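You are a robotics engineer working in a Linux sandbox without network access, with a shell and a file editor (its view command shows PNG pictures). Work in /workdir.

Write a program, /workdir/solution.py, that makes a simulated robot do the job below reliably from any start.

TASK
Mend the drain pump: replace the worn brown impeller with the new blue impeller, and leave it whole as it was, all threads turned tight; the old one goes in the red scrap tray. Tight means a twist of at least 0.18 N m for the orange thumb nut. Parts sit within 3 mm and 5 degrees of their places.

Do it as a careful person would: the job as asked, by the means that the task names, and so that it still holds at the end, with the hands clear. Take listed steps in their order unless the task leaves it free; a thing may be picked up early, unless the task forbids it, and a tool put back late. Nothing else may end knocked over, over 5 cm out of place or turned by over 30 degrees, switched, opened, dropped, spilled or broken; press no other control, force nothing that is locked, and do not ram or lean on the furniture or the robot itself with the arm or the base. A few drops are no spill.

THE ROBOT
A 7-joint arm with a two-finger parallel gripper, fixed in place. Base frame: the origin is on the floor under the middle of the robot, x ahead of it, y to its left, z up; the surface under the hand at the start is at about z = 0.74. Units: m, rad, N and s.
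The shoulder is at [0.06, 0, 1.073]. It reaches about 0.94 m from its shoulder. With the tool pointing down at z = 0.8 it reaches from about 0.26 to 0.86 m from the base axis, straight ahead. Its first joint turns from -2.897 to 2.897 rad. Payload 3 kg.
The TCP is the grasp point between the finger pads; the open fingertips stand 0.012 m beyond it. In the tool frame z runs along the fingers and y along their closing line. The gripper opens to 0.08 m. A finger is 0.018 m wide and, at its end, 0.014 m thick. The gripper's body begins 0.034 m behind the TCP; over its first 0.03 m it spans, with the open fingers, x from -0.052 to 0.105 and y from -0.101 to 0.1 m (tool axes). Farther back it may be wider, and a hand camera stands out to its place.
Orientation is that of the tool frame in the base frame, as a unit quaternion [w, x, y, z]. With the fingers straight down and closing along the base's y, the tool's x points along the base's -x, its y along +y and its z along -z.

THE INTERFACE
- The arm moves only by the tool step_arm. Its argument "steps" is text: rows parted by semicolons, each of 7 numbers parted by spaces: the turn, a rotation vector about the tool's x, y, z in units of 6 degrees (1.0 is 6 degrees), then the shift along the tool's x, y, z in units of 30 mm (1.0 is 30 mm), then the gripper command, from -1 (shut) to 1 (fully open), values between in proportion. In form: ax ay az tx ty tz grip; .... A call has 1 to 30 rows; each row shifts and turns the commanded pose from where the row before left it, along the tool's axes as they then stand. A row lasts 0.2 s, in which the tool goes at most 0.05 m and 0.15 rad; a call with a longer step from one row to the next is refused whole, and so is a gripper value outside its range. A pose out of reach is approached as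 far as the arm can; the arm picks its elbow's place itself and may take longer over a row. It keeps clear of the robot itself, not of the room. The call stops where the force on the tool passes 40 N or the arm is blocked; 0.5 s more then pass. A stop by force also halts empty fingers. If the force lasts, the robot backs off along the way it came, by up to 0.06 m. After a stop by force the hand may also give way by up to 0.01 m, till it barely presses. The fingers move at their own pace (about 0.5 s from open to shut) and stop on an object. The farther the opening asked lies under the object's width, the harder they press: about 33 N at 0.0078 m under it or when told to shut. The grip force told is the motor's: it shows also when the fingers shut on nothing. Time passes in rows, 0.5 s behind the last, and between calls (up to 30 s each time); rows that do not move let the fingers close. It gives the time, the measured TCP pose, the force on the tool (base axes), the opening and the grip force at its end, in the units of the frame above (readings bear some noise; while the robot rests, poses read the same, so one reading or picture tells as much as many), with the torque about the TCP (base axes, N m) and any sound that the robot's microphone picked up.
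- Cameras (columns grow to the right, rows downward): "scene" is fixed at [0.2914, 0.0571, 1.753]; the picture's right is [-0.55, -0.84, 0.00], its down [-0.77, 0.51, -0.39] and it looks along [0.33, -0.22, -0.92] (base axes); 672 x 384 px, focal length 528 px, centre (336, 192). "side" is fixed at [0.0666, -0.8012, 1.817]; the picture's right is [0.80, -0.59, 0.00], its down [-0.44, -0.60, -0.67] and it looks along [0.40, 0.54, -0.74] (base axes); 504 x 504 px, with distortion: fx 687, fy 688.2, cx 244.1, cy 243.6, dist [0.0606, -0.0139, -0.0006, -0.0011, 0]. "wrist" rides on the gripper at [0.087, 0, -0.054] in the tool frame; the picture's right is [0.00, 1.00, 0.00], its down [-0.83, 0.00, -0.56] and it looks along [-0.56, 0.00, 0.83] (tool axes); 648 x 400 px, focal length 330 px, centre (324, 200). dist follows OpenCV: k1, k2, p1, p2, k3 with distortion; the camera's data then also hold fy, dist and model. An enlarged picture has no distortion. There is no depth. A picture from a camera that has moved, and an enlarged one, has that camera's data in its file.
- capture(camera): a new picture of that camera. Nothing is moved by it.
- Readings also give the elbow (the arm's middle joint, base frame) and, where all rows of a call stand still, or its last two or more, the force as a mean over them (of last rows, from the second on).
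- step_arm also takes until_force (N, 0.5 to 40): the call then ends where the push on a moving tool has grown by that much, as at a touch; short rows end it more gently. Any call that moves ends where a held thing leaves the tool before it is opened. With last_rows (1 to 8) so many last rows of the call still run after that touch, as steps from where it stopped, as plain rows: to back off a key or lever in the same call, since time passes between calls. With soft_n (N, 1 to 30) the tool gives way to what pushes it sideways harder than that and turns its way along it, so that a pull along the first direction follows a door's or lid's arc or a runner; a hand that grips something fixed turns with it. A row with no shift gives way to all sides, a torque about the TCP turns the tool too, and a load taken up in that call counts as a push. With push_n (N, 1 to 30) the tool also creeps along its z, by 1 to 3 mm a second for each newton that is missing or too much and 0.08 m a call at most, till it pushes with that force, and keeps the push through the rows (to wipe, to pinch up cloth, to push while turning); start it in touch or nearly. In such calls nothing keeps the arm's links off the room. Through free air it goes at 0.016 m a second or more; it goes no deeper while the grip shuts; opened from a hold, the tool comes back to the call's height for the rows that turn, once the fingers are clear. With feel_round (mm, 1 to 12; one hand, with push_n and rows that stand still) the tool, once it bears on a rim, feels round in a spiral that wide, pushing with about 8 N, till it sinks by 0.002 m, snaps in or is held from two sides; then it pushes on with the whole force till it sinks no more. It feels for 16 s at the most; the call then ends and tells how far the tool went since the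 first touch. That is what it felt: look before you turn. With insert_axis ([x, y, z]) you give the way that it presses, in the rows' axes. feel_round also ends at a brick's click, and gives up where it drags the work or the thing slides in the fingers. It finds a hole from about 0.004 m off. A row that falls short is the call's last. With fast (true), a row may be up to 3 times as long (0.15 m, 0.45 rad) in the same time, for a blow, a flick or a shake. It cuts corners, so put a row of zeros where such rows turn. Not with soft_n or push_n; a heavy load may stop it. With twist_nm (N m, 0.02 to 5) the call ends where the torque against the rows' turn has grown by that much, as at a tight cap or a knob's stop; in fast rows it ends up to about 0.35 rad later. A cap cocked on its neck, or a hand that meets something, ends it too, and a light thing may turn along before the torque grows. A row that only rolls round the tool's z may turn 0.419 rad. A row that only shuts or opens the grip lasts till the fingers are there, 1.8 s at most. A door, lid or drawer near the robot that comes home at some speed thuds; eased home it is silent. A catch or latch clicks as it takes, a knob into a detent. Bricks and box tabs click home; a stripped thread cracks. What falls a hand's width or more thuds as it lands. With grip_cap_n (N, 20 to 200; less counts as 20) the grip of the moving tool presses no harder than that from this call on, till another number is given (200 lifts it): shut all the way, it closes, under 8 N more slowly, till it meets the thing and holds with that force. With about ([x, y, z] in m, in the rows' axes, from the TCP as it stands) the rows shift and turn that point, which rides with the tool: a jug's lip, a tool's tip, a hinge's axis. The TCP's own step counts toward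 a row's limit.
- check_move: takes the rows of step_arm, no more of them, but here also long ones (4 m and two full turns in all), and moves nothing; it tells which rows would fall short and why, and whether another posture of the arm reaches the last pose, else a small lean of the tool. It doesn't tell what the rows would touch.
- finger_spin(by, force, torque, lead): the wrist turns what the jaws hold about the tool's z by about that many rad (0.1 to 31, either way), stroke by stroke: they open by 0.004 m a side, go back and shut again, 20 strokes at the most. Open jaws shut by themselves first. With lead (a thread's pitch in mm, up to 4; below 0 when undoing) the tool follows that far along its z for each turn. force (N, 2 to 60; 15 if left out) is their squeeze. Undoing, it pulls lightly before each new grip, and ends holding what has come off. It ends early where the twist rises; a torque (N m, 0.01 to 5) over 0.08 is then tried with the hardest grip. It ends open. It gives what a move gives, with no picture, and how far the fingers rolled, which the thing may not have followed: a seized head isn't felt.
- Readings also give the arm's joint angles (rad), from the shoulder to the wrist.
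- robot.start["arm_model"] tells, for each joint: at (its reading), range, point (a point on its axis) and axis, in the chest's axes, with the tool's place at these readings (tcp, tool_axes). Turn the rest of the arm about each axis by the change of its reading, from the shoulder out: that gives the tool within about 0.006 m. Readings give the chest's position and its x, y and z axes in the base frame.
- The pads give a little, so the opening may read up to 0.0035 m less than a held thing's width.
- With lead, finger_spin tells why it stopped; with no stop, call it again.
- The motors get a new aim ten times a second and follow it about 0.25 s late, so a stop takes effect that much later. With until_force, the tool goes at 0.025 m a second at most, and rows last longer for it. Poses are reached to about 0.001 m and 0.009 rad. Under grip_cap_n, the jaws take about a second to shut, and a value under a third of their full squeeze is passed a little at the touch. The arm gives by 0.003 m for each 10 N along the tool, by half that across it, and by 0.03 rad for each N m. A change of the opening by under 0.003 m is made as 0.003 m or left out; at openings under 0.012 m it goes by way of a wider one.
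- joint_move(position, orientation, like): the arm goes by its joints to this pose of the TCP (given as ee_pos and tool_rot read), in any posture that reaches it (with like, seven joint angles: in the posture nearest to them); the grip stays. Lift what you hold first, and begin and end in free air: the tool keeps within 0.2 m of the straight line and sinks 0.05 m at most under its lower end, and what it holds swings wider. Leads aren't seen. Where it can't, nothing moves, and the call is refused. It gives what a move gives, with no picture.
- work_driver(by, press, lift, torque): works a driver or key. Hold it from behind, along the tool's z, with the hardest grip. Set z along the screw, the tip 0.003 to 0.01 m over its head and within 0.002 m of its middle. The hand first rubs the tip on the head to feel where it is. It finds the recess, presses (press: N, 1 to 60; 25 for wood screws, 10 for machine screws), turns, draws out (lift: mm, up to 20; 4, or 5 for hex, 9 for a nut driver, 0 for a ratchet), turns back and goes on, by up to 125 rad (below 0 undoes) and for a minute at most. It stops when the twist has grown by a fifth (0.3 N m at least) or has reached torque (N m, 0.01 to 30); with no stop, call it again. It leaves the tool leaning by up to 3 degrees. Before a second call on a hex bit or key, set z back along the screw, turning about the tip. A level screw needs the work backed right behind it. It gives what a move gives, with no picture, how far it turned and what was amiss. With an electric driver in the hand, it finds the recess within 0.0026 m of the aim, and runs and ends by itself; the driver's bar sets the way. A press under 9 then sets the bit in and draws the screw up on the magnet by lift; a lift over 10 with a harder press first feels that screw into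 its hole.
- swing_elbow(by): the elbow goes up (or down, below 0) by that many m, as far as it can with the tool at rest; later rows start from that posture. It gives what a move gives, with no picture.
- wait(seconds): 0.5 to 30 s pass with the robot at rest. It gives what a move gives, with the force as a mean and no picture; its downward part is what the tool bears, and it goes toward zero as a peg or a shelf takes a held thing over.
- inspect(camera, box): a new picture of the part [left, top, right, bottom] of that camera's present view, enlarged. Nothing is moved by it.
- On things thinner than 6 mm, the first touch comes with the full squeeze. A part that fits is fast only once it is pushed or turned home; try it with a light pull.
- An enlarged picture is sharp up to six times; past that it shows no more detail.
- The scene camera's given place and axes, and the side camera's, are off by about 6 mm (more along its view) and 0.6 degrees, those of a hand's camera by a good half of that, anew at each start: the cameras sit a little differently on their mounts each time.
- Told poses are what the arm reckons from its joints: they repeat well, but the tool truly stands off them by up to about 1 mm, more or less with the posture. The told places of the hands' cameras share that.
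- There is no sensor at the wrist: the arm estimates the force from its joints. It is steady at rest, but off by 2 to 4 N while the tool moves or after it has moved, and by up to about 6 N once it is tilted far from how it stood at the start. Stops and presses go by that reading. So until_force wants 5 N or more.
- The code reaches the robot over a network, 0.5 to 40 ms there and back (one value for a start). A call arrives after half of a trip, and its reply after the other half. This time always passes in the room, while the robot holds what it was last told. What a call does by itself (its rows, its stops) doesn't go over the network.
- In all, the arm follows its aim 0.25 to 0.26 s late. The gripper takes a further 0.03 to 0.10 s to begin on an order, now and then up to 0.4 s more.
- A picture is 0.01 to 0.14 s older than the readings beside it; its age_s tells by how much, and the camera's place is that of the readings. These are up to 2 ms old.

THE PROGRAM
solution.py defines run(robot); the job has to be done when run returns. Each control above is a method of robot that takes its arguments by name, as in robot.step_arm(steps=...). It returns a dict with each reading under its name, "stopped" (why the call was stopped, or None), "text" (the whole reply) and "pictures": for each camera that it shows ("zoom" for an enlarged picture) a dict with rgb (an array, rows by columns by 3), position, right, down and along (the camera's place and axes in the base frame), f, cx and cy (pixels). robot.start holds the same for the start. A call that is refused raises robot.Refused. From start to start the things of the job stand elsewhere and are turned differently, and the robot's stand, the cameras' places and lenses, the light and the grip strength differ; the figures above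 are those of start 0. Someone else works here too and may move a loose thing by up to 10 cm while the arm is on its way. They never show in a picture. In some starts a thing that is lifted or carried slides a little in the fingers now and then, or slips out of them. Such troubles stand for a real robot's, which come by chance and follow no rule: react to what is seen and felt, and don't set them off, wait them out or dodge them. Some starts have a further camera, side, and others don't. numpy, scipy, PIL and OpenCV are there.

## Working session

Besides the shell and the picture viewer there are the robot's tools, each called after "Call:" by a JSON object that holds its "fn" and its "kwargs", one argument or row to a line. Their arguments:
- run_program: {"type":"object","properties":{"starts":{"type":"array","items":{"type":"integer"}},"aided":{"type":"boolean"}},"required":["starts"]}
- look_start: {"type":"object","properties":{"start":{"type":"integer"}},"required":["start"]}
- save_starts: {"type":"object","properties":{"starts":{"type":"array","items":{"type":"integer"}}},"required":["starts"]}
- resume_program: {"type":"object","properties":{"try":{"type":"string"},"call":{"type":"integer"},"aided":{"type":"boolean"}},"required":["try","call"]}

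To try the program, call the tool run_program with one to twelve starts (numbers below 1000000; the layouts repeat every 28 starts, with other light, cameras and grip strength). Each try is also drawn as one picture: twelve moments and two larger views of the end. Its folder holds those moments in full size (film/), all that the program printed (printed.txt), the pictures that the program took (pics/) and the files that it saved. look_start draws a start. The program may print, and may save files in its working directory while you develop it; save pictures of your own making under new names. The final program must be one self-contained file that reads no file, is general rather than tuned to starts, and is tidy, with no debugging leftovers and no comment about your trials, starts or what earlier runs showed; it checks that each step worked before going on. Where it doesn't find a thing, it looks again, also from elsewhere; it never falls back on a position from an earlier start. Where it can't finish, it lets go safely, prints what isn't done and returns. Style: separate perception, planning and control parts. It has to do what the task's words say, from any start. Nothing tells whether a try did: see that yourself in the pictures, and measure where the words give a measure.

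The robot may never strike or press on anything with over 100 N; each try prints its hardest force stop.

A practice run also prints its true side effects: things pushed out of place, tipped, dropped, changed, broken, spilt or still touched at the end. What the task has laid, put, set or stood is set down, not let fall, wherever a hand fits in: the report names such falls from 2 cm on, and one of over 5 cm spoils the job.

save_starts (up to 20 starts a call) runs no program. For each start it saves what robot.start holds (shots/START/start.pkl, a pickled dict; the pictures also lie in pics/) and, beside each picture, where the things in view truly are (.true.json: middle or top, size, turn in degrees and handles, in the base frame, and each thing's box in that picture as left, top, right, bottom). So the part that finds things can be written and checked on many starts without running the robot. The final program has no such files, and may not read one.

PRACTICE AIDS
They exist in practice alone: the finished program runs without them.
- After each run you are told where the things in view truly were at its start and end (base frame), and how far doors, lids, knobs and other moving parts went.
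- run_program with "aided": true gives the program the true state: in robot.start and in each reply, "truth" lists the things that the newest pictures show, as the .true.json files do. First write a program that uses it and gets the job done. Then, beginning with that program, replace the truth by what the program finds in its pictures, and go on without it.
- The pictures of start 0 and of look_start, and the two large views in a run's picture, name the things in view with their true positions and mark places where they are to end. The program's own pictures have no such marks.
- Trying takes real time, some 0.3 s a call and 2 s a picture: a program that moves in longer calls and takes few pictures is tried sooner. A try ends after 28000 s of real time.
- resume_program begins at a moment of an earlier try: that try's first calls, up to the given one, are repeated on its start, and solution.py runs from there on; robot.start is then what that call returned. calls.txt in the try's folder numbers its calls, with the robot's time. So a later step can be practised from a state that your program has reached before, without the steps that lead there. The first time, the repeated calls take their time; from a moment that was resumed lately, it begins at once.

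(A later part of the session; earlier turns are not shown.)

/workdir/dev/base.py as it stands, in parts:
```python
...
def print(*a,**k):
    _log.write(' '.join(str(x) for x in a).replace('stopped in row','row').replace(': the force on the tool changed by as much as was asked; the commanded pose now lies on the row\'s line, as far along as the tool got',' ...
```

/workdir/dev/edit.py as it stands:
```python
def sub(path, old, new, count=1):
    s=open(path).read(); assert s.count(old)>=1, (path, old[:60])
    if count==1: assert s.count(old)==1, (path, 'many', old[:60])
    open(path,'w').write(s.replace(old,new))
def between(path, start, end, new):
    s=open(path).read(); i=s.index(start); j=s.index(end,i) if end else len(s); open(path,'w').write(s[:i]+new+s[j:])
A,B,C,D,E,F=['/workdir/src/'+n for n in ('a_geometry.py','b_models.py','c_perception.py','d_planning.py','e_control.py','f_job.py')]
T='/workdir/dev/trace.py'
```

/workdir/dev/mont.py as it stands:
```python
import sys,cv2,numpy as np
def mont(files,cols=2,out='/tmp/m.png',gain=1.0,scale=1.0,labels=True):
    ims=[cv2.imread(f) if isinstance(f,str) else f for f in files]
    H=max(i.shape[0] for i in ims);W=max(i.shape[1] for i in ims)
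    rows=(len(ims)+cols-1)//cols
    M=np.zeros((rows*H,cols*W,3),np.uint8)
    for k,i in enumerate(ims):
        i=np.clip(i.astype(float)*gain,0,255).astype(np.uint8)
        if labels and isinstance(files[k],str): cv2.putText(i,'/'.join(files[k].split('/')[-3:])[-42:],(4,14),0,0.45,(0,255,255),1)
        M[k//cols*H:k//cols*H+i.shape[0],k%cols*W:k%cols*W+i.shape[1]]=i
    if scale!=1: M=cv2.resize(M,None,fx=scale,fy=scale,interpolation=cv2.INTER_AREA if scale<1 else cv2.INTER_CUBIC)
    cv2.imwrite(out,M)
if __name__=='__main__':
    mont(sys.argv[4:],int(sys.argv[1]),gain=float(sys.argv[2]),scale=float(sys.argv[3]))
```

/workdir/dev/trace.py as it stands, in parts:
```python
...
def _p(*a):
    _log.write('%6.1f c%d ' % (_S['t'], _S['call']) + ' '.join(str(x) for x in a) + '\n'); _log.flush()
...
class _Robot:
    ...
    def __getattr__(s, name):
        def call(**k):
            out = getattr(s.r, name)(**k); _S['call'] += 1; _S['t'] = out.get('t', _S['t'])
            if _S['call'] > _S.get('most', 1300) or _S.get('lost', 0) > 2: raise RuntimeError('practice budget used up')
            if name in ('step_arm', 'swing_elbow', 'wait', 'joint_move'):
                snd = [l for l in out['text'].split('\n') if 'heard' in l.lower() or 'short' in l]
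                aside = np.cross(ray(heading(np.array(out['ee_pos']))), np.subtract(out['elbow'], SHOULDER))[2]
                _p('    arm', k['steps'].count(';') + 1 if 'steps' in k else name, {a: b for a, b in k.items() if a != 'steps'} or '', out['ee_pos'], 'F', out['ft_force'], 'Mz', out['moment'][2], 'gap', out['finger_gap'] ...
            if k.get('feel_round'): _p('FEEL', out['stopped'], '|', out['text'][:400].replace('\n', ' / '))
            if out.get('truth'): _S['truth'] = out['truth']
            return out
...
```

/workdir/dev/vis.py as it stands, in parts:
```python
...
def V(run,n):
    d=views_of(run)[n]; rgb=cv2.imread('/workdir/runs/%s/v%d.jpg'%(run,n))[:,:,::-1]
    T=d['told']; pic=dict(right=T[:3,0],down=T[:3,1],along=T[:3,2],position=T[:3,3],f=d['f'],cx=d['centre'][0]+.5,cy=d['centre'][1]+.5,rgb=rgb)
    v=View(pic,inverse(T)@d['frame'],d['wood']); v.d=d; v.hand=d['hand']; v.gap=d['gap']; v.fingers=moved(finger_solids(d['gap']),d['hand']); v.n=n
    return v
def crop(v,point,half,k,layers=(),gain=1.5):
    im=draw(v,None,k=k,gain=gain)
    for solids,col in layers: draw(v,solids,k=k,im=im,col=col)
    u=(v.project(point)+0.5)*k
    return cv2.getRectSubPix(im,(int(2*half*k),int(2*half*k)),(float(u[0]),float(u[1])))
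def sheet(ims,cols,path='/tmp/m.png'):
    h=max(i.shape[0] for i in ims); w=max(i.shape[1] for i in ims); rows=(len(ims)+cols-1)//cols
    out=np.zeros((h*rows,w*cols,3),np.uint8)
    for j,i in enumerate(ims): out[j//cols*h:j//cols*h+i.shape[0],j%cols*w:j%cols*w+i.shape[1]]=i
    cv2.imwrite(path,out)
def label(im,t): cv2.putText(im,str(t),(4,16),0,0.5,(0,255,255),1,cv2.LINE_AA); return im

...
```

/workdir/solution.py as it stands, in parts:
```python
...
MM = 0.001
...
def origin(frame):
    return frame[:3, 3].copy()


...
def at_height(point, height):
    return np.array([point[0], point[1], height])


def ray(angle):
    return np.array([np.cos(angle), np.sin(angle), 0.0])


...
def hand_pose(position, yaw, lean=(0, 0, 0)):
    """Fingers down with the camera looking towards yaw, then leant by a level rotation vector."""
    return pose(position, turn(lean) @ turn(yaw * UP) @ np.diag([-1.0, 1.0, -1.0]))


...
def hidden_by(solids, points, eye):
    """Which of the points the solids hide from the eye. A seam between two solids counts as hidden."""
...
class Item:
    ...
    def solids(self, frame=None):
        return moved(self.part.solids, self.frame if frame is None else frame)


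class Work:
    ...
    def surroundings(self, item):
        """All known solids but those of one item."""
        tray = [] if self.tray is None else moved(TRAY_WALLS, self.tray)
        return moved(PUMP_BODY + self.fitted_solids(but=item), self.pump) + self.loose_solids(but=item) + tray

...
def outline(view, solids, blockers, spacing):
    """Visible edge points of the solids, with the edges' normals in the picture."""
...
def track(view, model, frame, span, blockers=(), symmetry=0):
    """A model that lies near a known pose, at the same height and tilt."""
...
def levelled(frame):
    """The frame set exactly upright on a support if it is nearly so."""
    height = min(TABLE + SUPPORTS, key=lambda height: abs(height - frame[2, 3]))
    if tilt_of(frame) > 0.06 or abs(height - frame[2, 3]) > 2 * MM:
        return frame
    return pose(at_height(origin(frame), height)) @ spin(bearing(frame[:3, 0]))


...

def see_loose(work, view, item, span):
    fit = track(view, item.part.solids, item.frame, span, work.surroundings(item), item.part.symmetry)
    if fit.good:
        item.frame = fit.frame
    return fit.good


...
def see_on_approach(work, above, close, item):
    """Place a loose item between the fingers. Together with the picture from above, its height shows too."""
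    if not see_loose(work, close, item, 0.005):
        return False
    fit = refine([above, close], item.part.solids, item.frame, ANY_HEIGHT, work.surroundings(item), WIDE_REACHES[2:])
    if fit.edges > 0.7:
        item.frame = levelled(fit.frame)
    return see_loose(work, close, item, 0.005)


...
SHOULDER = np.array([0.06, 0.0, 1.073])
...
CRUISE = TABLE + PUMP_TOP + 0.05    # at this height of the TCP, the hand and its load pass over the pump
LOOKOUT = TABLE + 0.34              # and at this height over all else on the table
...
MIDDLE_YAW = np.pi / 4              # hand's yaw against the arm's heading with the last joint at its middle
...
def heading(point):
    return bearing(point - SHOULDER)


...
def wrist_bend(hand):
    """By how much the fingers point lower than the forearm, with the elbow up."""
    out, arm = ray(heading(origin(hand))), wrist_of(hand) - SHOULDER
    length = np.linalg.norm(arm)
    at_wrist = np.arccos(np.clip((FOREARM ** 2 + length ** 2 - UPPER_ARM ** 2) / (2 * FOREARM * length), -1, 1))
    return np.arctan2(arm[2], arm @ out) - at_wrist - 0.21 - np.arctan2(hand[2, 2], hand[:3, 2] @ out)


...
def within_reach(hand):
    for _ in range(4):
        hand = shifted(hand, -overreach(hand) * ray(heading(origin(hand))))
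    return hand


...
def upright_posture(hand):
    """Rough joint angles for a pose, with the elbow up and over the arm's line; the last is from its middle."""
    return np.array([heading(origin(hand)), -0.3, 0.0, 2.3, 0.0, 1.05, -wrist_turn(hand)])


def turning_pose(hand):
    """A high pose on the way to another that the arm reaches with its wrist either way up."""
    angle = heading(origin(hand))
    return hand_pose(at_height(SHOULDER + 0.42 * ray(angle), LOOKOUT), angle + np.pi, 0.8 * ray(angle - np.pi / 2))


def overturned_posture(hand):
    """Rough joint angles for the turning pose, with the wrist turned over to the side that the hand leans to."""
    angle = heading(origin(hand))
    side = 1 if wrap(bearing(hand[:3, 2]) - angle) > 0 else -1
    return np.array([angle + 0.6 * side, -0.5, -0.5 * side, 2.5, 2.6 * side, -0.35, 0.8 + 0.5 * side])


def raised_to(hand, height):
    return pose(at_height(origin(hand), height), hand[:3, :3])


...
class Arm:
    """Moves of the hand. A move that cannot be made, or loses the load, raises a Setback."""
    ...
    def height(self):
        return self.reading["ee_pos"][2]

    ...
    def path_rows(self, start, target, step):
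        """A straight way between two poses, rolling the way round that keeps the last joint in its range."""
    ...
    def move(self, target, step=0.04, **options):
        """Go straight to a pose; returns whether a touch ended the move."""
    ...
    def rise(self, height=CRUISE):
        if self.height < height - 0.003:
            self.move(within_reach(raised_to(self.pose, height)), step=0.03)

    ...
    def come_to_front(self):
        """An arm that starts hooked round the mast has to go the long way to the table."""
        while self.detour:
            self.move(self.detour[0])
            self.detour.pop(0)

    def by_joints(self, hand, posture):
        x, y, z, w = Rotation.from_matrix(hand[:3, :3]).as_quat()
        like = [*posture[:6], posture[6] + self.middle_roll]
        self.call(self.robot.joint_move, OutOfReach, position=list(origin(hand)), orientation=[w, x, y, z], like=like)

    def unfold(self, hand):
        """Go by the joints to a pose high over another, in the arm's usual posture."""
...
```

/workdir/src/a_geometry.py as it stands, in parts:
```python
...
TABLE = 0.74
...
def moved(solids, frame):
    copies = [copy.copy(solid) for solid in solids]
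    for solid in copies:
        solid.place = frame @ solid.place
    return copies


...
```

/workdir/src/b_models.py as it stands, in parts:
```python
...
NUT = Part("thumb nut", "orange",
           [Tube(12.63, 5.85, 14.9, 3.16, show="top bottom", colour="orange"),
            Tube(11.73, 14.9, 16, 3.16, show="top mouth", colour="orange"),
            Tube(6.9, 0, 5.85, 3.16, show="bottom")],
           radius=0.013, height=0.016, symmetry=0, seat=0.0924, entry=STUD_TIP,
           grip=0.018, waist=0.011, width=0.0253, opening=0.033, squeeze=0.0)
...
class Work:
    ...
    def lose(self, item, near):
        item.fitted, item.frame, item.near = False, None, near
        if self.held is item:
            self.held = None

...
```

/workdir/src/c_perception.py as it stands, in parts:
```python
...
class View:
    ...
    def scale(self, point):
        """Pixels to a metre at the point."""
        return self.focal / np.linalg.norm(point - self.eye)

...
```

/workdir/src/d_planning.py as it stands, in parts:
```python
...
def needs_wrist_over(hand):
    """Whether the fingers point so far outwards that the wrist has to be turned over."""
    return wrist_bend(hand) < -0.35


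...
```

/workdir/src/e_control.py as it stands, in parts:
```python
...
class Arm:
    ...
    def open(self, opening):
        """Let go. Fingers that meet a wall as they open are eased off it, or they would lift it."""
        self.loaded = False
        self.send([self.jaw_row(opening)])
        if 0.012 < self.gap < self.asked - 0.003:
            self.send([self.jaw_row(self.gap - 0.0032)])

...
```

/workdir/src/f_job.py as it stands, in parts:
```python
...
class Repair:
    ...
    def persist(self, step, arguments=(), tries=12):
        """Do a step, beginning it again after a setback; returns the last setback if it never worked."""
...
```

```bash
cd /workdir && grep -n -A75 '> hold_straight' runs/035_start66/log.txt | grep -vE 'track|look' | cut -c1-260 | sed 's/Mz [-0-9.]* //' | head -80
```

```text
14:1016.5 c14 > hold_straight thumb nut
15-1016.5 c14 > locate thumb nut
16-1016.5 c14 > examine thumb nut
17-1017.6 c15     arm 2  [0.0716, 0.5134, 1.0791] F [0.3, -0.2, -1.9] gap 0.0199 0.2 q567 [0.08, 1.086, 1.461] el 0.02 
18-1018.3 c16     arm 1  [0.0708, 0.5136, 1.0803] F [0.0, 0.3, -0.6] gap 0.0199 0.1 q567 [0.091, 1.08, 1.454] el 0.02 
20-1021.1 c18     arm 11  [0.1241, 0.4541, 1.0798] F [0.4, 0.5, 0.2] gap 0.0199 0.1 q567 [0.12, 1.068, -0.106] el 0.03 
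21-1021.8 c19     arm 1  [0.1245, 0.4544, 1.0801] F [-0.5, 0.4, 0.6] gap 0.0199 0.1 q567 [0.112, 1.075, -0.087] el 0.03 
23-1024.6 c21     arm 11  [0.1941, 0.5028, 1.0801] F [0.0, 0.5, -1.0] gap 0.0199 0.1 q567 [0.024, 1.082, -1.641] el 0.01 
24-1025.3 c22     arm 1  [0.1926, 0.5024, 1.0799] F [0.8, -0.2, 0.2] gap 0.0199 0.1 q567 [0.024, 1.08, -1.634] el 0.01 
26-1028.1 c24     arm 11  [0.1497, 0.5751, 1.0801] F [0.0, 0.5, -0.7] gap 0.0199 0.0 q567 [-0.037, 1.122, -2.991] el -0.01 
27-1028.9 c25     arm 1  [0.151, 0.5742, 1.0799] F [1.0, 0.8, -0.4] gap 0.0199 0.2 q567 [-0.035, 1.121, -2.99] el -0.01 
29-1028.9 c26     in_any_pose thumb nut [107.9 493.1 750.8 y-0.3 t5.1] e0.82 c0.65 5.7s
30-1028.9 c26 EXAMINE thumb nut True [107.9 493.1 750.8 y-0.3 t5.1] [([0.17, 0.598, 0.84], 86.0, 0), ([0.08, 0.59, 0.84], 161.0, 0), ([0.108, 0.492, 0.757], -133.0, 0)]
31-1028.9 c26 > pick_up thumb nut
32-1028.9 c26 > reach_loose thumb nut
33-1028.9 c26    PLAN 0.041 ('at', array([0.106 , 0.4869, 0.7706]), 'lean 33 bend -0.61 wrist 1.9 cost -190') 0.4s
34-1036.5 c27     arm 3  [0.1077, 0.4926, 1.0794] F [1.3, 0.7, 0.4] gap 0.0199 0.1 q567 [0.068, 1.063, -2.737] el 0.02 
35-1038.1 c28     arm 5  [0.1081, 0.4918, 0.9151] F [0.4, 0.1, -0.4] gap 0.0199 0.1 q567 [-0.061, 0.651, -2.642] el -0.01 
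36-1038.8 c29     arm 1  [0.1088, 0.4921, 0.9147] F [-0.1, 0.7, -1.2] gap 0.0199 0.0 q567 [-0.058, 0.634, -2.648] el -0.01 
39-1038.8 c30    PUMP True [126.8 567.9 740.0 y-55.2 t0.0] [([0.128, 0.568, 0.79], -55.0, 0)]
42-1038.8 c31    PLAN 0.041 ('at', array([0.1049, 0.4867, 0.7706]), 'lean 33 bend -0.61 wrist 1.9 cost -190') 0.4s
43-1041.5 c32     arm 6  [0.1091, 0.4922, 1.0802] F [0.0, 0.9, -0.8] gap 0.0199 0.0 q567 [0.052, 1.065, -2.73] el 0.02 
44-1046.1 c33     arm 20  [0.0991, 0.4182, 1.0795] F [1.1, 0.2, -0.6] gap 0.0199 0.0 q567 [0.274, 1.114, -0.23] el 0.08 
45-1046.8 c34     arm 1  [0.098, 0.4187, 1.0808] F [-0.1, -0.2, 0.1] gap 0.0199 0.0 q567 [0.265, 1.112, -0.223] el 0.08 
46-1051.4 c35     arm joint_move {'position': [np.float64(0.09855877348725552), np.float64(0.4182262796467464), np.float64(1.08)], 'orientation': [np.float64(-0.2624161598307157), np.float64(0.680528395722342), np.float64(0.6206725846121754), np.float64(0.2877
47-1053.2 c36     arm 6  [0.1055, 0.4866, 0.9751] F [-0.5, 0.0, -1.2] gap 0.0199 0.0 q567 [-2.339, -0.394, -0.25] el 0.12 
48-1054.1 c37     arm 1  [0.1059, 0.4865, 0.9751] F [-0.8, -0.5, -1.0] gap 0.041 0.0 q567 [-2.342, -0.391, -0.26] el 0.12 
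49-1055.4 c38     arm 4  [0.0944, 0.4639, 0.8648] F [0.2, 0.4, -1.3] gap 0.041 0.1 q567 [-2.367, 0.007, -0.29] el 0.05 
50-1059.0 c39     arm 15 {'until_force': 8} [0.095, 0.4641, 0.808] F [-0.5, 0.9, -0.7] gap 0.041 0.1 q567 [-2.611, 0.115, -0.009] el 0.04 
51-1061.9 c40     arm 12 {'until_force': 8} [0.1049, 0.4867, 0.7705] F [-1.8, 0.1, -1.2] gap 0.041 0.0 q567 [-2.69, 0.145, 0.08] el 0.05 
54-1061.9 c41 !! SETBACK in reach_loose the thumb nut is not between the fingers [([0.17, 0.598, 0.84], 86.0, 0), ([0.08, 0.59, 0.84], 161.0, 0), ([0.108, 0.492, 0.757], -133.0, 0)]
55-1061.9 c41 > back_off 
56-1062.8 c42     arm 1  [0.105, 0.4867, 0.7707] F [-1.8, 0.1, -1.3] gap 0.041 0.2 q567 [-2.69, 0.145, 0.08] el 0.05 
57-1064.6 c43     arm 5  [0.1045, 0.4875, 0.9158] F [-1.3, 0.6, -1.2] gap 0.041 0.0 q567 [-2.426, -0.199, -0.197] el 0.08 
58:1064.6 c43 > hold_straight thumb nut
59-1064.6 c43 > locate thumb nut
60-1064.6 c43 > examine thumb nut
61-1066.6 c44     arm 6  [0.0993, 0.418, 1.0793] F [-0.3, 1.0, -2.8] gap 0.041 0.1 q567 [-2.513, -0.298, -0.733] el 0.02 
62-1070.8 c45     arm joint_move {'position': [np.float64(0.04550849798006018), np.float64(0.48755212133253734), np.float64(1.08)], 'orientation': [np.float64(0.0), np.float64(-0.037777009645687296), np.float64(0.9992861940116203), np.float64(0.0)], 'like': [n
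63-1071.5 c46     arm 1  [0.0454, 0.4876, 1.0798] F [-0.1, 0.0, -0.3] gap 0.041 0.0 q567 [0.019, 1.072, 1.511] el 0.01 
64-1072.3 c47     arm 1  [0.0456, 0.4877, 1.08] F [0.5, 0.2, 1.1] gap 0.041 0.0 q567 [0.026, 1.063, 1.497] el 0.01 
66-1074.9 c49     arm 10  [0.1007, 0.4301, 1.0801] F [-0.4, -0.2, -0.2] gap 0.041 0.0 q567 [-0.061, 1.077, 0.051] el -0.02 
67-1075.6 c50     arm 1  [0.1016, 0.4308, 1.0802] F [0.1, 0.1, 0.0] gap 0.041 0.0 q567 [-0.061, 1.079, 0.054] el -0.02 
69-1078.4 c52     arm 11  [0.1677, 0.4823, 1.0802] F [1.4, 0.3, -0.5] gap 0.041 0.0 q567 [-0.073, 1.075, -1.578] el -0.02 
70-1079.1 c53     arm 1  [0.1675, 0.4823, 1.0803] F [0.4, 0.3, -0.6] gap 0.041 0.1 q567 [-0.091, 1.075, -1.553] el -0.02 
72-1081.9 c55     arm 11  [0.1224, 0.5525, 1.0799] F [1.0, 1.0, -0.7] gap 0.041 0.1 q567 [0.017, 1.1, -3.028] el 0.00 
73-1082.7 c56     arm 1  [0.1217, 0.5515, 1.0802] F [1.8, -0.6, 0.1] gap 0.041 0.0 q567 [0.002, 1.094, -3.012] el 0.00 
75-1082.7 c57     in_any_pose thumb nut [108.3 492.3 750.8 y0.6 t3.5] e0.78 c0.77 5.3s
76-1082.7 c57 EXAMINE thumb nut True [108.3 492.3 750.8 y0.6 t3.5] [([0.17, 0.598, 0.84], 86.0, 0), ([0.08, 0.59, 0.84], 161.0, 0), ([0.108, 0.492, 0.757], -133.0, 0)]
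77-1082.7 c57 > pick_up thumb nut
78-1082.7 c57 > reach_loose thumb nut
79-1082.7 c57    PLAN 0.041 ('at', array([0.1078, 0.4872, 0.7672]), 'lean 39 bend -0.83 wrist 2.3 cost -210') 0.5s
80-1089.9 c58     arm 2  [0.1077, 0.4923, 1.0806] F [0.9, 0.9, -0.2] gap 0.041 0.1 q567 [-0.084, 1.077, -2.922] el -0.02 
81-1091.4 c59     arm 5  [0.1089, 0.4912, 0.9147] F [-0.3, 0.1, -0.5] gap 0.041 0.0 q567 [0.065, 0.653, -3.03] el 0.01 
82-1092.2 c60     arm 1  [0.1078, 0.4918, 0.9149] F [0.9, 1.0, -0.1] gap 0.041 0.0 q567 [0.054, 0.642, -3.018] el 0.01 
85-1092.2 c61    PUMP True [126.7 567.8 740.0 y-54.8 t0.0] [([0.128, 0.568, 0.79], -55.0, 0)]
88-1092.2 c62    PLAN 0.041 ('at', array([0.1057, 0.4884, 0.7676]), 'lean 33 bend -0.59 wrist -1.2 cost -213') 0.5s
89-1095.2 c63     arm 6  [0.1078, 0.4906, 1.0803] F [0.9, 0.8, -0.9] gap 0.041 0.1 q567 [-0.089, 1.075, -2.913] el -0.02 
90-1100.2 c64     arm 22  [0.1002, 0.4183, 1.0804] F [1.7, 0.3, 0.6] gap 0.041 0.1 q567 [-0.014, 1.07, 0.009] el -0.00 
91-1100.9 c65     arm 1  [0.0985, 0.4184, 1.0794] F [-0.1, 0.2, -1.2] gap 0.041 0.0 q567 [-0.009, 1.075, 0.005] el -0.00 
92-1105.0 c66     arm joint_move {'position': [np.float64(0.09915090465722479), np.float64(0.4181712647522793), np.float64(1.08)], 'orientation': [np.float64(-0.26221239955682585), np.float64(0.6809676328467901), np.float64(0.6201906462440576), np.float64(0.28
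93-1109.9 c67     arm 22  [0.1067, 0.4889, 0.9746] F [-0.3, -0.1, -1.3] gap 0.041 0.1 q567 [-2.623, -0.382, -3.131] el 0.11 
94-1110.7 c68     arm 1  [0.1066, 0.4889, 0.9748] F [-0.2, -0.2, -1.4] gap 0.041 0.0 q567 [-2.623, -0.38, -3.128] el 0.11 
95-1112.0 c69     arm 4  [0.0953, 0.466, 0.8655] F [-0.1, 1.3, -0.3] gap 0.041 0.1 q567 [-2.506, -0.049, -3.25] el 0.08 
96-1115.5 c70     arm 15 {'until_force': 8} [0.0949, 0.4668, 0.8052] F [-0.7, 0.4, -0.4] gap 0.041 0.0 q567 [-2.632, 0.066, -3.094] el 0.07 
97-1118.5 c71     arm 12 {'until_force': 8} [0.1052, 0.4882, 0.7671] F [-0.9, -0.2, -3.1] gap 0.041 0.1 q567 [-2.7, 0.112, -3.032] el 0.06 
101-1119.4 c73     arm 1  [0.1052, 0.4866, 0.7685] F [-1.0, 0.8, -1.3] gap 0.041 0.1 q567 [-2.588, 0.101, -3.04] el 0.08 
102-1120.6 c74     arm 3  [0.1056, 0.4866, 0.7668] F [0.1, 0.8, -1.9] gap 0.041 0.0 q567 [-2.581, 0.101, -3.037] el 0.08 
103-1121.7 c75     arm 3  [0.1054, 0.4859, 0.7676] F [-0.9, 0.0, -1.1] gap 0.041 0.0 q567 [-2.587, 0.091, -3.042] el 0.08 
104-1122.8 c76     arm 3  [0.106, 0.4868, 0.7671] F [-1.1, 1.1, -1.9] gap 0.041 0.0 q567 [-2.576, 0.086, -3.042] el 0.08 
105-1124.0 c77     arm 3  [0.105, 0.4857, 0.7675] F [-0.3, 2.0, -1.7] gap 0.041 0.1 q567 [-2.574, 0.087, -3.04] el 0.08 
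106-1124.0 c77 > lift thumb nut
107-1124.9 c78     arm 1 {'grip_cap_n': 200} [0.1046, 0.486, 0.7674] F [-1.8, 0.0, -1.7] gap 0.0247 44.4 q567 [-2.587, 0.089, -3.039] el 0.08 
108-1126.5 c79     arm 5 {'until_force': 7} [0.1047, 0.4861, 0.7756] F [-0.7, 0.3, -2.2] gap 0.0247 44.0 q567 [-2.578, 0.073, -3.049] el 0.08 
109-1127.2 c80     arm 1  [0.1041, 0.4863, 0.7947] F [-1.4, 1.1, -2.5] gap 0.0247 44.7 q567 [-2.524, 0.042, -3.121] el 0.08 
110-1128.5 c81     arm 5  [0.1041, 0.4859, 0.8799] F [-0.9, 0.8, -1.8] gap 0.0247 44.2 q567 [-2.45, -0.161, -3.185] el 0.11  out of reach, approached as far as the arm can: row 4 (row 4: the arm would meet the robot's body; short by 0.012 m and 0.0 ra
111-1129.3 c82     arm 2  [0.1042, 0.486, 0.8818] F [-0.9, 0.4, -1.5] gap 0.0247 44.1 q567 [-2.452, -0.166, -3.183] el 0.11  out of reach, approached as far as the arm can: row 1 (row 1: the arm would meet the robot's body; short by 0.015 m and 0.0 ra
112-1130.0 c83     arm 2  [0.1043, 0.486, 0.8839] F [-0.3, 0.1, -2.1] gap 0.0247 44.0 q567 [-2.454, -0.171, -3.182] el 0.11  out of reach, approached as far as the arm can: row 1 (row 1: the arm would meet the robot's body; short by 0.014 m and 0.0 ra
113-1130.8 c84     arm 2  [0.1044, 0.4862, 0.886] F [-0.3, 0.8, -2.4] gap 0.0247 43.8 q567 [-2.456, -0.176, -3.18] el 0.11  out of reach, approached as far as the arm can: row 1 (row 1: the arm would meet the robot's body; short by 0.014 m and 0.0 rad)
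114-1131.5 c85     arm 1  [0.1044, 0.4859, 0.8882] F [0.6, 1.8, -2.1] gap 0.0247 44.0 q567 [-2.457, -0.183, -3.178] el 0.11  out of reach, approached as far as the arm can: row 1 (row 1: the arm would meet the robot's body; short by 0.027 m and 0.017 
```

```bash
cd /workdir && sed -n '/def rise/,/def lower/p' src/e_control.py
```

```text
    def rise(self, height=CRUISE):
        if self.height < height - 0.003:
            self.move(within_reach(raised_to(self.pose, height)), step=0.03)

    def lift_elbow(self):
        """Rolls of the wrist make the elbow drift sideways; bring it back over the arm's line."""
        aside = np.cross(ray(heading(origin(self.pose))), np.subtract(self.reading["elbow"], SHOULDER))[2]
        if abs(aside) > 0.08:
            self.call(self.robot.swing_elbow, by=0.3)

    def come_to_front(self):
        """An arm that starts hooked round the mast has to go the long way to the table."""
        while self.detour:
            self.move(self.detour[0])
            self.detour.pop(0)

    def by_joints(self, hand, posture):
        x, y, z, w = Rotation.from_matrix(hand[:3, :3]).as_quat()
        like = [*posture[:6], posture[6] + self.middle_roll]
        self.call(self.robot.joint_move, OutOfReach, position=list(origin(hand)), orientation=[w, x, y, z], like=like)

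    def unfold(self, hand):
        """Go by the joints to a pose high over another, in the arm's usual posture."""
        with suppress(OutOfReach):
            if self.wrist_over:
                self.move(turning_pose(self.pose))
            self.rise(LOOKOUT)
        hand = within_reach(raised_to(hand, LOOKOUT))
        self.by_joints(hand, upright_posture(hand))
        self.wrist_over = False

    def turn_wrist_over(self, hand):
        start = turning_pose(hand)
        self.travel(hand_pose(origin(start), heading(origin(start))))
        self.by_joints(start, overturned_posture(hand))
        self.wrist_over = True

    def travel(self, target):
        """Go up, across and down to a pose at or above the cruising height."""
        if self.wrist_over:
            self.rise()
            self.unfold(target)
        try:
            self.rise(target[2, 3])
            self.lift_elbow()
            if self.height > target[2, 3] + 0.01:
                self.move(within_reach(raised_to(target, self.height)))
            self.move(target)
        except OutOfReach:
            self.unfold(target)
            self.move(target)
        self.move(target)

    def hover(self, hand):
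        """Go to the cruising height over a pose, and higher if the hand leans before or after."""
        lean = max(lean_angle(hand), lean_angle(self.pose))
        above = within_reach(raised_to(hand, CRUISE + np.clip(0.15 * (lean - 0.05), 0, 0.06)))
        if needs_wrist_over(hand):
            self.turn_wrist_over(hand)
            self.move(above)
        else:
            self.travel(above)

    def lower(self, hand, force, slack=0.0):
```

```bash
cd /workdir && sed -n '37,54p;83,100p' runs/035_start66/log.txt | grep -E 'track|look' | cut -c1-150; cat > /tmp/a.py <<'E'
exec(open('/workdir/dev/vis.py').read())
ims=[]; p=np.array([.108,.492,.756])
for n in (31,41,62,72):
    v=V('035_start66',n); fr=[f[2] for f in v.d['fits']]
    k=4500/v.scale(p)
    ims.append(label(crop(v,p,230/k,k,[(moved(NUT.solids,fr[-1]),(0,255,0))],gain=1.0),n))
sheet(ims,4)
E
python3 /tmp/a.py
```

```text
1038.8 c30    look 30 f330
1038.8 c30     track 35 [127.1 568.1 740.0 y-55.2 t0.0] e0.88 c0.97 0.2s
1038.8 c31    look 31 f1039
1038.8 c31     track 3 [106.7 492.8 750.8 y-0.4 t5.1] e0.93 c0.71 0.1s
1061.9 c41    look 41 f330
1061.9 c41     track 3 [106.7 492.8 750.8 y-0.4 t5.1] e0.00 c1.00 0.1s
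1092.2 c61    look 61 f330
1092.2 c61     track 35 [127.5 567.6 740.0 y-55.1 t0.0] e0.85 c0.97 0.3s
1092.2 c62    look 62 f1039
1092.2 c62     track 3 [107.2 492.4 750.8 y0.4 t3.5] e0.96 c0.71 0.1s
1118.5 c72    look 72 f330
1118.5 c72     track 3 [106.7 488.9 750.8 y-0.4 t3.5] e0.88 c0.41 0.1s
1118.5 c72     track 3 [107.2 490.3 750.5 y-4.4 t3.5] e0.92 c0.42 0.0s
```

View /tmp/m.png

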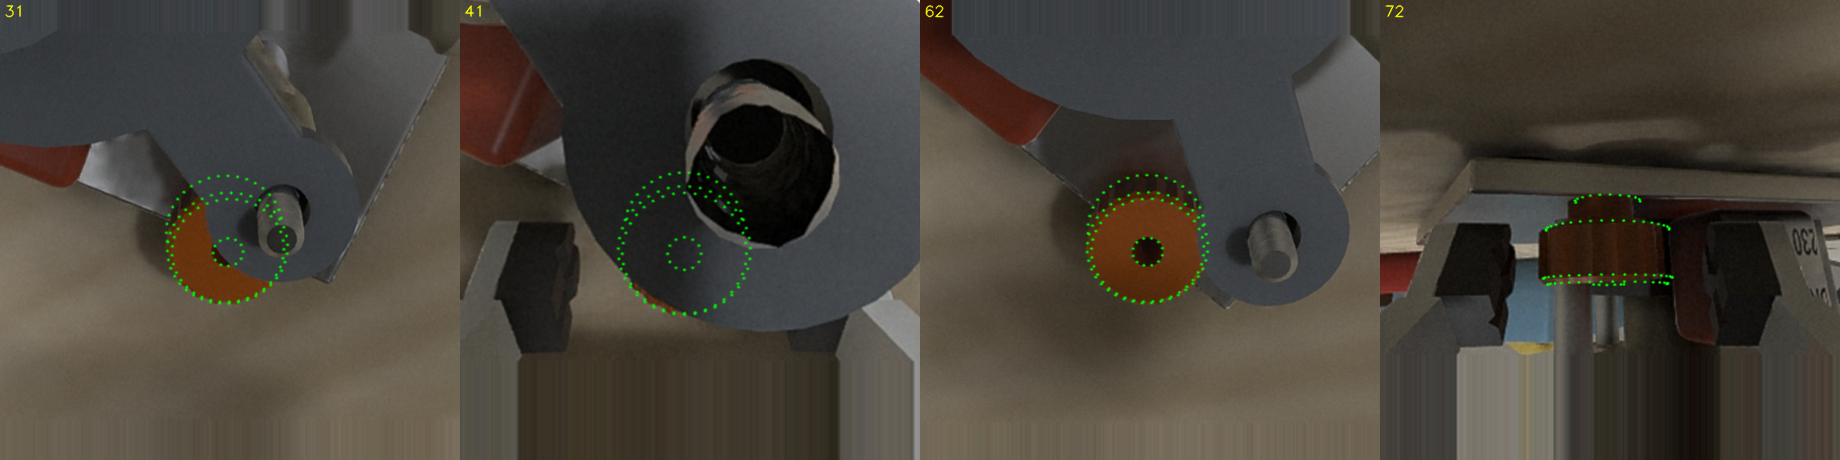

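```bash
cd /workdir && python3 - <<'E'
exec(open('/workdir/dev/edit.py').read())
sub(C,'''def see_loose(work, view, item, span):
    fit = track(''','''def out_of_sight(work, view, item):
    """Whether other things hide so much of an item that the picture tells nothing about it."""
    points, _ = outline(view, item.solids(), [], 3 * MM)
    return len(points) > 0 and hidden_by(work.surroundings(item), points, view.eye).mean() > 0.7


def see_loose(work, view, item, span):
    """Bring a loose item's pose up to date; returns False if the picture shows that it is not there."""
    if out_of_sight(work, view, item):
        return True
    fit = track(''')
sub(C,'''    if fit.edges > 0.7:
        item.frame = levelled(fit.frame)
''','''    if fit.edges > 0.7 and not any(out_of_sight(work, view, item) for view in (above, close)):
        item.frame = levelled(fit.frame)
''')
sub(E,'''    def rise(self, height=CRUISE):
        if self.height''','''    def rise(self, height=CRUISE):
        if self.wrist_over:
            self.turn_wrist_back()
        if self.height''')
between(E,'''    def unfold(self, hand):''','''        try:
            self.rise(target[2, 3])''','''    def unfold(self, hand):
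        """Go by the joints to a pose high over another, in the arm's usual posture."""
        with suppress(OutOfReach):
            self.rise(LOOKOUT)
        hand = within_reach(raised_to(hand, LOOKOUT))
        self.by_joints(hand, upright_posture(hand))

    def turn_wrist_over(self, hand):
        level, leaning = turning_poses(hand)
        self.travel(level)
        self.by_joints(leaning, overturned_posture(hand))
        self.wrist_over = True

    def turn_wrist_back(self):
        level, leaning = turning_poses(self.pose)
        with suppress(OutOfReach):
            self.move(raised_to(self.pose, max(self.height, CRUISE)), step=0.03)
        self.move(leaning)
        self.wrist_over = False
        self.by_joints(level, upright_posture(level))

    def travel(self, target):
        """Go up, across and down to a pose at or above the cruising height."""
''')
between(D,'def turning_pose(hand):','def overturned_posture','''def turning_poses(hand):
    """High poses on the way to another: a level one, and one that the arm reaches with its wrist either way up."""
    angle = heading(origin(hand))
    place = at_height(SHOULDER + 0.42 * ray(angle), LOOKOUT)
    return hand_pose(place, angle), hand_pose(place, angle + np.pi, 0.8 * ray(angle - np.pi / 2))


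''')
sub(D,'for the turning pose, with the wrist turned over to the side that the hand leans to.','for the leaning turning pose, with the wrist turned over to the side the hand leans to.')
E
cat src/[a-f]_*.py > solution.py && cat >> solution.py <<'E'


def run(robot):
    arm = Arm(robot); arm.come_to_front()
    h0 = 1.75; p = at_height(SHOULDER + 0.45 * ray(h0), 0.87)
    arm.travel(hand_pose(at_height(p, LOOKOUT), h0 + MIDDLE_YAW))
    for lean in (0.2, 0.35, 0.5, 0.62):
        line = ''
        for t in np.arange(-2.4, 2.5, 0.4):
            hand = hand_pose(p, h0 + MIDDLE_YAW + t, lean * ray(h0 - np.pi / 2))
            rows = arm.path_rows(arm.pose, hand, 0.05)[:30]
            text = robot.check_move(steps="; ".join(" ".join(f"{v:.4f}" for v in r) for r in rows))["text"]
            line += ' %.1f:%s' % (t, 'B' if 'body' in text else 'J' if 'joint' in text else 's' if 'short by' in text else '.')
        print('bend %.2f' % wrist_bend(hand), line)
    print(text[:400])
E
python3 -m py_compile solution.py
```

```text
(no output)
```

Call:
{"fn": "run_program", "kwargs": {
  "starts": [13],
  "aided": true
}}

```text
start 13: the program ran to its end; ended at 8 s after 55 calls; force stops 0; side effects: none; picture: runs/036_start13/film.png
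truly, at the start (base frame, m): pump body middle [0.281, 0.587, 0.79], turned -13.0 degrees; blue impeller middle [-0.02, 0.61, 0.761], turned -160.0 degrees; seal ring middle [0.281, 0.587, 0.819], turned -13.0 degrees; pump cover middle [0.284, 0.6, 0.846], turned -13.0 degrees; orange thumb nut middle [0.293, 0.637, 0.84], turned -13.0 degrees; orange thumb nut middle [0.231, 0.572, 0.84], turned -13.0 degrees; orange thumb nut middle [0.319, 0.551, 0.84], turned -13.0 degrees; worn brown impeller middle [0.281, 0.587, 0.815], turned -13.0 degrees; scrap top [0.539, 0.652, 0.744], turned 34.0 degrees
truly, at the end (base frame, m): pump body middle [0.281, 0.587, 0.79], turned -13.0 degrees; blue impeller middle [-0.02, 0.61, 0.761], turned -160.0 degrees; seal ring middle [0.281, 0.587, 0.819], turned -13.0 degrees; pump cover middle [0.284, 0.6, 0.846], turned -13.0 degrees; orange thumb nut middle [0.293, 0.637, 0.84], turned -13.0 degrees; orange thumb nut middle [0.231, 0.572, 0.84], turned -13.0 degrees; orange thumb nut middle [0.319, 0.551, 0.84], turned -13.0 degrees; worn brown impeller middle [0.281, 0.587, 0.815], turned -13.0 degrees; scrap top [0.539, 0.652, 0.744], turned 34.0 degrees; spares tray middle [-0.011, 0.639, 0.748], turned -1.0 degrees
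bend 0.18  -2.4:. -2.0:. -1.6:. -1.2:. -0.8:. -0.4:. -0.0:. 0.4:. 0.8:. 1.2:. 1.6:. 2.0:. 2.4:.
bend -0.07  -2.4:. -2.0:. -1.6:. -1.2:. -0.8:. -0.4:. -0.0:. 0.4:. 0.8:. 1.2:. 1.6:. 2.0:. 2.4:.
bend -0.33  -2.4:. -2.0:. -1.6:. -1.2:. -0.8:. -0.4:. -0.0:. 0.4:. 0.8:. 1.2:. 1.6:. 2.0:. 2.4:.
bend -0.55  -2.4:. -2.0:. -1.6:. -1.2:. -0.8:. -0.4:. -0.0:. 0.4:. 0.8:. 1.2:. 1.6:. 2.0:. 2.4:.
every row is in reach
```

```bash
cd /workdir && sed -i 's/return wrist_bend(hand) < -0.35/return wrist_bend(hand) < -0.42/' src/d_planning.py && python3 - <<'E'
exec(open('/workdir/dev/edit.py').read())
sub(T,"{a: b for a, b in k.items() if a != 'steps'} or ''","{a: b for a, b in k.items() if a not in ('steps', 'position', 'orientation', 'like')} or ''")
E
cat > dev/near.txt <<'E'
g=globals(); go=grips_of; n=w.nuts[2]
g['grips_of']=lambda *a:[(c-400*needs_wrist_over(h),h) for c,h in go(*a)]
print(job.persist(job.hold_straight,(n,),4))
g['grips_of']=go
for turn_by,r in ((0.5,0.072),(-0.3,0.07)):
    if w.held is None: break
    c=origin(w.pump); p=c-r*ray(heading(c)+turn_by); job.arm.travel(hand_pose(at_height(p,CRUISE),heading(c))); job.arm.move(raised_to(job.arm.pose,TABLE+0.125)); _p('!! DROP'); job.arm.open(0.045); w.lose(n,p); job.arm.rise()
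    print(job.persist(job.hold_straight,(n,),4))
E
python3 dev/mkresume.py 032_start66 620 "$(cat dev/near.txt)"
```

```text
2193 solution.py
```

Call:
{"fn": "resume_program", "kwargs": {
  "try": "032_start66",
  "call": 620,
  "aided": true
}}

```text
start 66: the program crashed; ended at 1099 s after 91 calls; force stops 0; side effects: dp nut2 is still touched; picture: runs/037_start66/film.png
truly, at the start (base frame, m): pump body middle [0.127, 0.568, 0.79], turned -55.0 degrees; blue impeller middle [-0.164, 0.653, 0.761], turned -6.0 degrees; seal ring middle [0.127, 0.568, 0.819], turned -55.0 degrees; pump cover middle [0.138, 0.576, 0.846], turned -55.0 degrees; orange thumb nut middle [0.17, 0.598, 0.84], turned -55.0 degrees; orange thumb nut middle [0.08, 0.59, 0.84], turned -55.0 degrees; orange thumb nut middle [0.132, 0.516, 0.84], turned -55.0 degrees; worn brown impeller middle [0.127, 0.568, 0.815], turned -55.0 degrees; scrap top [0.438, 0.685, 0.744], turned -21.0 degrees; spares tray middle [-0.164, 0.653, 0.748], turned -6.0 degrees
truly, at the end (base frame, m): pump body middle [0.128, 0.568, 0.79], turned -55.0 degrees; blue impeller middle [0.128, 0.569, 0.815], turned 16.0 degrees; seal ring middle [0.128, 0.569, 0.819], turned -56.0 degrees; pump cover middle [0.139, 0.576, 0.846], turned -55.0 degrees; orange thumb nut middle [0.17, 0.598, 0.84], turned 86.0 degrees; orange thumb nut middle [0.08, 0.59, 0.84], turned 161.0 degrees; orange thumb nut middle [0.145, 0.437, 1.066], turned -101.0 degrees; worn brown impeller middle [0.423, 0.673, 0.761], turned -150.0 degrees; scrap top [0.438, 0.685, 0.744], turned -21.0 degrees
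the robot refused a call: it found no way there; nothing moved
Traceback (most recent call last):
  File "solution.py", line 1512, in travel
    self.move(within_reach(raised_to(target, self.height)))
    ~~~~~~~~~^^^^^^^^^^^^^^^^^^^^^^^^^^^^^^^^^^^^^^^^^^^^^^
  File "solution.py", line 1449, in move
    raise OutOfReach("the hand does not get to its place")
<run_path>.OutOfReach: the hand does not get to its place

During handling of the above exception, another exception occurred:

Traceback (most recent call last):
  File "solution.py", line 1365, in call
    reply = control(**arguments)
  File "solution.py", line 2116, in call
    out = getattr(s.r, name)(**k); _S['call'] += 1; _S['t'] = out.get('t', _S['t'])
Refused: it found no way there; nothing moved

The above exception was the direct cause of the following exception:

Traceback (most recent call last):
  File "solution.py", line 2183, in run
    try: _run(_Robot(robot))
         ~~~~^^^^^^^^^^^^^^^
  File "solution.py", line 2211, in _go
    c=origin(w.pump); p=c-r*ray(heading(c)+turn_by); job.arm.travel(hand_pose(at_height(p,CRUISE),heading(c))); job.arm.move(raised_to(job.arm.pose,TABLE+0.125)); _p('!! DROP'); job.arm.open(0.045); w.lose(n,p); job.arm.rise()
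                                                     ~~~~~~~~~~~~~~^^^^^^^^^^^^^^^^^^^^^^^^^^^^^^^^^^^^^^^^^^^
  File "solution.py", line 1515, in travel
    self.unfold(target)
    ~~~~~~~~~~~^^^^^^^^
  File "solution.py", line 1490, in unfold
    self.by_joints(hand, upright_posture(hand))
    ~~~~~~~~~~~~~~^^^^^^^^^^^^^^^^^^^^^^^^^^^^^
  File "solution.py", line 1483, in by_joints
    self.call(self.robot.joint_move, OutOfReach, position=list(origin(hand)), orientation=[w, x, y, z], like=like)
    ~~~~~~~~~^^^^^^^^^^^^^^^^^^^^^^^^^^^^^^^^^^^^^^^^^^^^^^^^^^^^^^^^^^^^^^^^^^^^^^^^^^^^^^^^^^^^^^^^^^^^^^^^^^^^^
  File "solution.py", line 1367, in call
    raise if_refused(f"the robot refused a call: {refusal}") from refusal
<run_path>.OutOfReach: the robot refused a call: it found no way there; nothing moved
```

```bash
cd /workdir; grep -A90 -m1 '> hold_straight' runs/037_start66/log.txt | grep -vE ' look|in_any' | cut -c1-250 | sed 's/Mz [-0-9.]* //; s/F \[[^]]*\] //' | sed -n '12,62p'
```

```text
1028.8 c26 EXAMINE thumb nut True [108.3 492.6 751.4 y-0.9 t3.5] [([0.17, 0.598, 0.84], 86.0, 0), ([0.08, 0.59, 0.84], 161.0, 0), ([0.108, 0.492, 0.757], -133.0, 0)]
1028.8 c26 > pick_up thumb nut
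1028.8 c26 > reach_loose thumb nut
1028.8 c26    PLAN 0.041 ('at', array([0.1067, 0.4882, 0.7679]), 'lean 38 bend -0.72 wrist 1.9 cost -211') 0.4s
1035.9 c27     arm 3  [0.1086, 0.4923, 1.0798] gap 0.0199 0.0 q567 [0.061, 1.065, -2.728] el 0.02 
1037.5 c28     arm 5  [0.1081, 0.4915, 0.915] gap 0.0199 0.1 q567 [-0.061, 0.649, -2.637] el -0.01 
1038.2 c29     arm 1  [0.108, 0.4923, 0.9148] gap 0.0199 0.0 q567 [-0.049, 0.642, -2.646] el -0.01 
1038.2 c30     track 35 [127.0 567.9 740.0 y-55.1 t0.0] e0.90 c0.97 0.2s
1038.2 c30    PUMP True [126.7 567.7 740.0 y-55.0 t0.0] [([0.128, 0.568, 0.79], -55.0, 0)]
1038.2 c31     track 3 [107.1 492.5 751.4 y-1.1 t3.5] e0.97 c0.73 0.0s
1038.2 c31    PLAN 0.041 ('at', array([0.1055, 0.4881, 0.7679]), 'lean 38 bend -0.72 wrist 1.9 cost -211') 0.4s
1040.9 c32     arm 6  [0.1088, 0.4931, 1.0797] gap 0.0199 0.0 q567 [0.058, 1.072, -2.726] el 0.01 
1045.4 c33     arm 20  [0.0989, 0.4181, 1.0799] gap 0.0199 0.1 q567 [0.274, 1.108, -0.227] el 0.08 
1046.2 c34     arm 1  [0.0989, 0.4172, 1.0796] gap 0.0199 0.2 q567 [0.271, 1.11, -0.22] el 0.08 
1050.8 c35     arm joint_move  [0.0989, 0.4185, 1.0795] gap 0.0199 0.1 q567 [-2.477, -0.297, -0.766] el 0.02 
1052.5 c36     arm 6  [0.1059, 0.4877, 0.9751] gap 0.0199 0.0 q567 [-2.271, -0.309, -0.302] el 0.13 
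1053.4 c37     arm 1  [0.1061, 0.4876, 0.9754] gap 0.041 0.1 q567 [-2.271, -0.309, -0.304] el 0.13 
1054.9 c38     arm 4  [0.0925, 0.4623, 0.8653] gap 0.041 0.1 q567 [-2.426, 0.101, -0.176] el 0.06 
1058.4 c39     arm 15 {'until_force': 8} [0.0918, 0.4616, 0.8052] gap 0.041 0.1 q567 [-2.623, 0.192, 0.108] el 0.08 
1061.4 c40     arm 12 {'until_force': 8} [0.1048, 0.4881, 0.768] gap 0.041 0.1 q567 [-2.712, 0.213, 0.215] el 0.08 
1061.4 c41     track 3 [107.2 492.4 751.4 y-1.6 t3.5] e0.93 c0.85 0.1s
1061.4 c41     track 3 [106.6 491.9 749.9 y-1.7 t3.5] e0.98 c0.91 0.0s
1062.7 c42     arm 3  [0.1054, 0.4875, 0.7666] gap 0.041 0.1 q567 [-2.677, 0.216, 0.202] el 0.09 
1063.9 c43     arm 3  [0.1051, 0.4883, 0.7663] gap 0.041 0.0 q567 [-2.709, 0.216, 0.22] el 0.09 
1065.0 c44     arm 3  [0.1053, 0.487, 0.7667] gap 0.041 0.1 q567 [-2.683, 0.208, 0.204] el 0.09 
1066.2 c45     arm 3  [0.1047, 0.488, 0.7662] gap 0.041 0.1 q567 [-2.693, 0.223, 0.211] el 0.09 
1066.2 c45 > lift thumb nut
1067.1 c46     arm 1 {'grip_cap_n': 200} [0.1047, 0.488, 0.7662] gap 0.0241 43.7 q567 [-2.693, 0.223, 0.211] el 0.09 
1068.6 c47     arm 5 {'until_force': 7} [0.1047, 0.4885, 0.7746] gap 0.0241 44.6 q567 [-2.686, 0.208, 0.197] el 0.09 
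1069.4 c48     arm 1  [0.1047, 0.4874, 0.7936] gap 0.0241 44.6 q567 [-2.663, 0.176, 0.157] el 0.08 
1070.9 c49     arm 5  [0.1046, 0.4874, 0.9161] gap 0.0241 43.8 q567 [-2.409, -0.098, -0.168] el 0.10 
1072.9 c50     arm 6  [0.0982, 0.4175, 1.079] gap 0.0241 44.0 q567 [-2.705, -0.284, -0.501] el 0.02 
1072.9 c50 !! SETBACK in hold_straight the robot refused a call: it found no way there; nothing moved [([0.17, 0.598, 0.84], 86.0, 0), ([0.08, 0.59, 0.84], 161.0, 0), ([0.099, 0.424, 1.072], -110.0, 8)]
1072.9 c50 > back_off thumb nut
1072.9 c50 > hold_straight thumb nut
1072.9 c51    LOAD thumb nut True [ 4.18 -0.83  0.99] tilt [34.1 -1.3] 
1072.9 c51 > park thumb nut
1072.9 c51 > set_down thumb nut
1072.9 c52    LOAD thumb nut True [ 4.25 -0.92  0.85] tilt [34.3 -1.3] 
1072.9 c52    PLAN 0.033 ('at', array([0.2553, 0.4395, 0.7576]), 'lean 29 bend 0.76 wrist -1.6 cost 47') 0.1s
1075.1 c53     arm 23  [0.1362, 0.423, 1.0779] gap 0.0241 44.1 q567 [-2.85, -0.571, -0.918] el -0.02  out of reach, approached as far as the arm can: row 6 (row 6: joint 5, 6 at its end (1 is at the shoulder); short by 0
1075.8 c54     arm 17  [0.1367, 0.4239, 1.0769] gap 0.0241 44.1 q567 [-2.845, -0.578, -0.944] el -0.02  out of reach, approached as far as the arm can: row 1 (row 1: joint 5, 6 at its end (1 is at the shoulder); short by
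1076.6 c55     arm 17  [0.1382, 0.424, 1.0755] gap 0.0241 43.9 q567 [-2.829, -0.576, -0.984] el -0.02  out of reach, approached as far as the arm can: row 1 (row 1: joint 5, 6 at its end (1 is at the shoulder); short by 0
1077.3 c56     arm 17  [0.1389, 0.4236, 1.0742] gap 0.0241 44.1 q567 [-2.817, -0.576, -1.009] el -0.03  out of reach, approached as far as the arm can: row 1 (row 1: joint 5, 6 at its end (1 is at the shoulder); short by 0
1078.0 c57     arm 17  [0.1402, 0.4239, 1.0732] gap 0.0241 43.4 q567 [-2.855, -0.569, -0.995] el -0.03  out of reach, approached as far as the arm can: row 1 (row 1: joint 5, 6 at its end (1 is at the shoulder); short by 
1078.9 c58     arm 1  [0.1399, 0.4237, 1.078] gap 0.0241 43.8 q567 [-2.855, -0.569, -0.993] el -0.03 
1078.9 c58 !! SETBACK in set_down the robot refused a call: it found no way there; nothing moved [([0.17, 0.598, 0.84], 86.0, 0), ([0.08, 0.59, 0.84], 161.0, 0), ([0.139, 0.429, 1.07], -82.0, 10)]
1078.9 c58 > back_off thumb nut
1078.9 c58 > hold_straight thumb nut
1078.9 c59    LOAD thumb nut True [ 4.26 -1.09  0.98] tilt [34.3 -1.3] 
1078.9 c59 > park thumb nut
```

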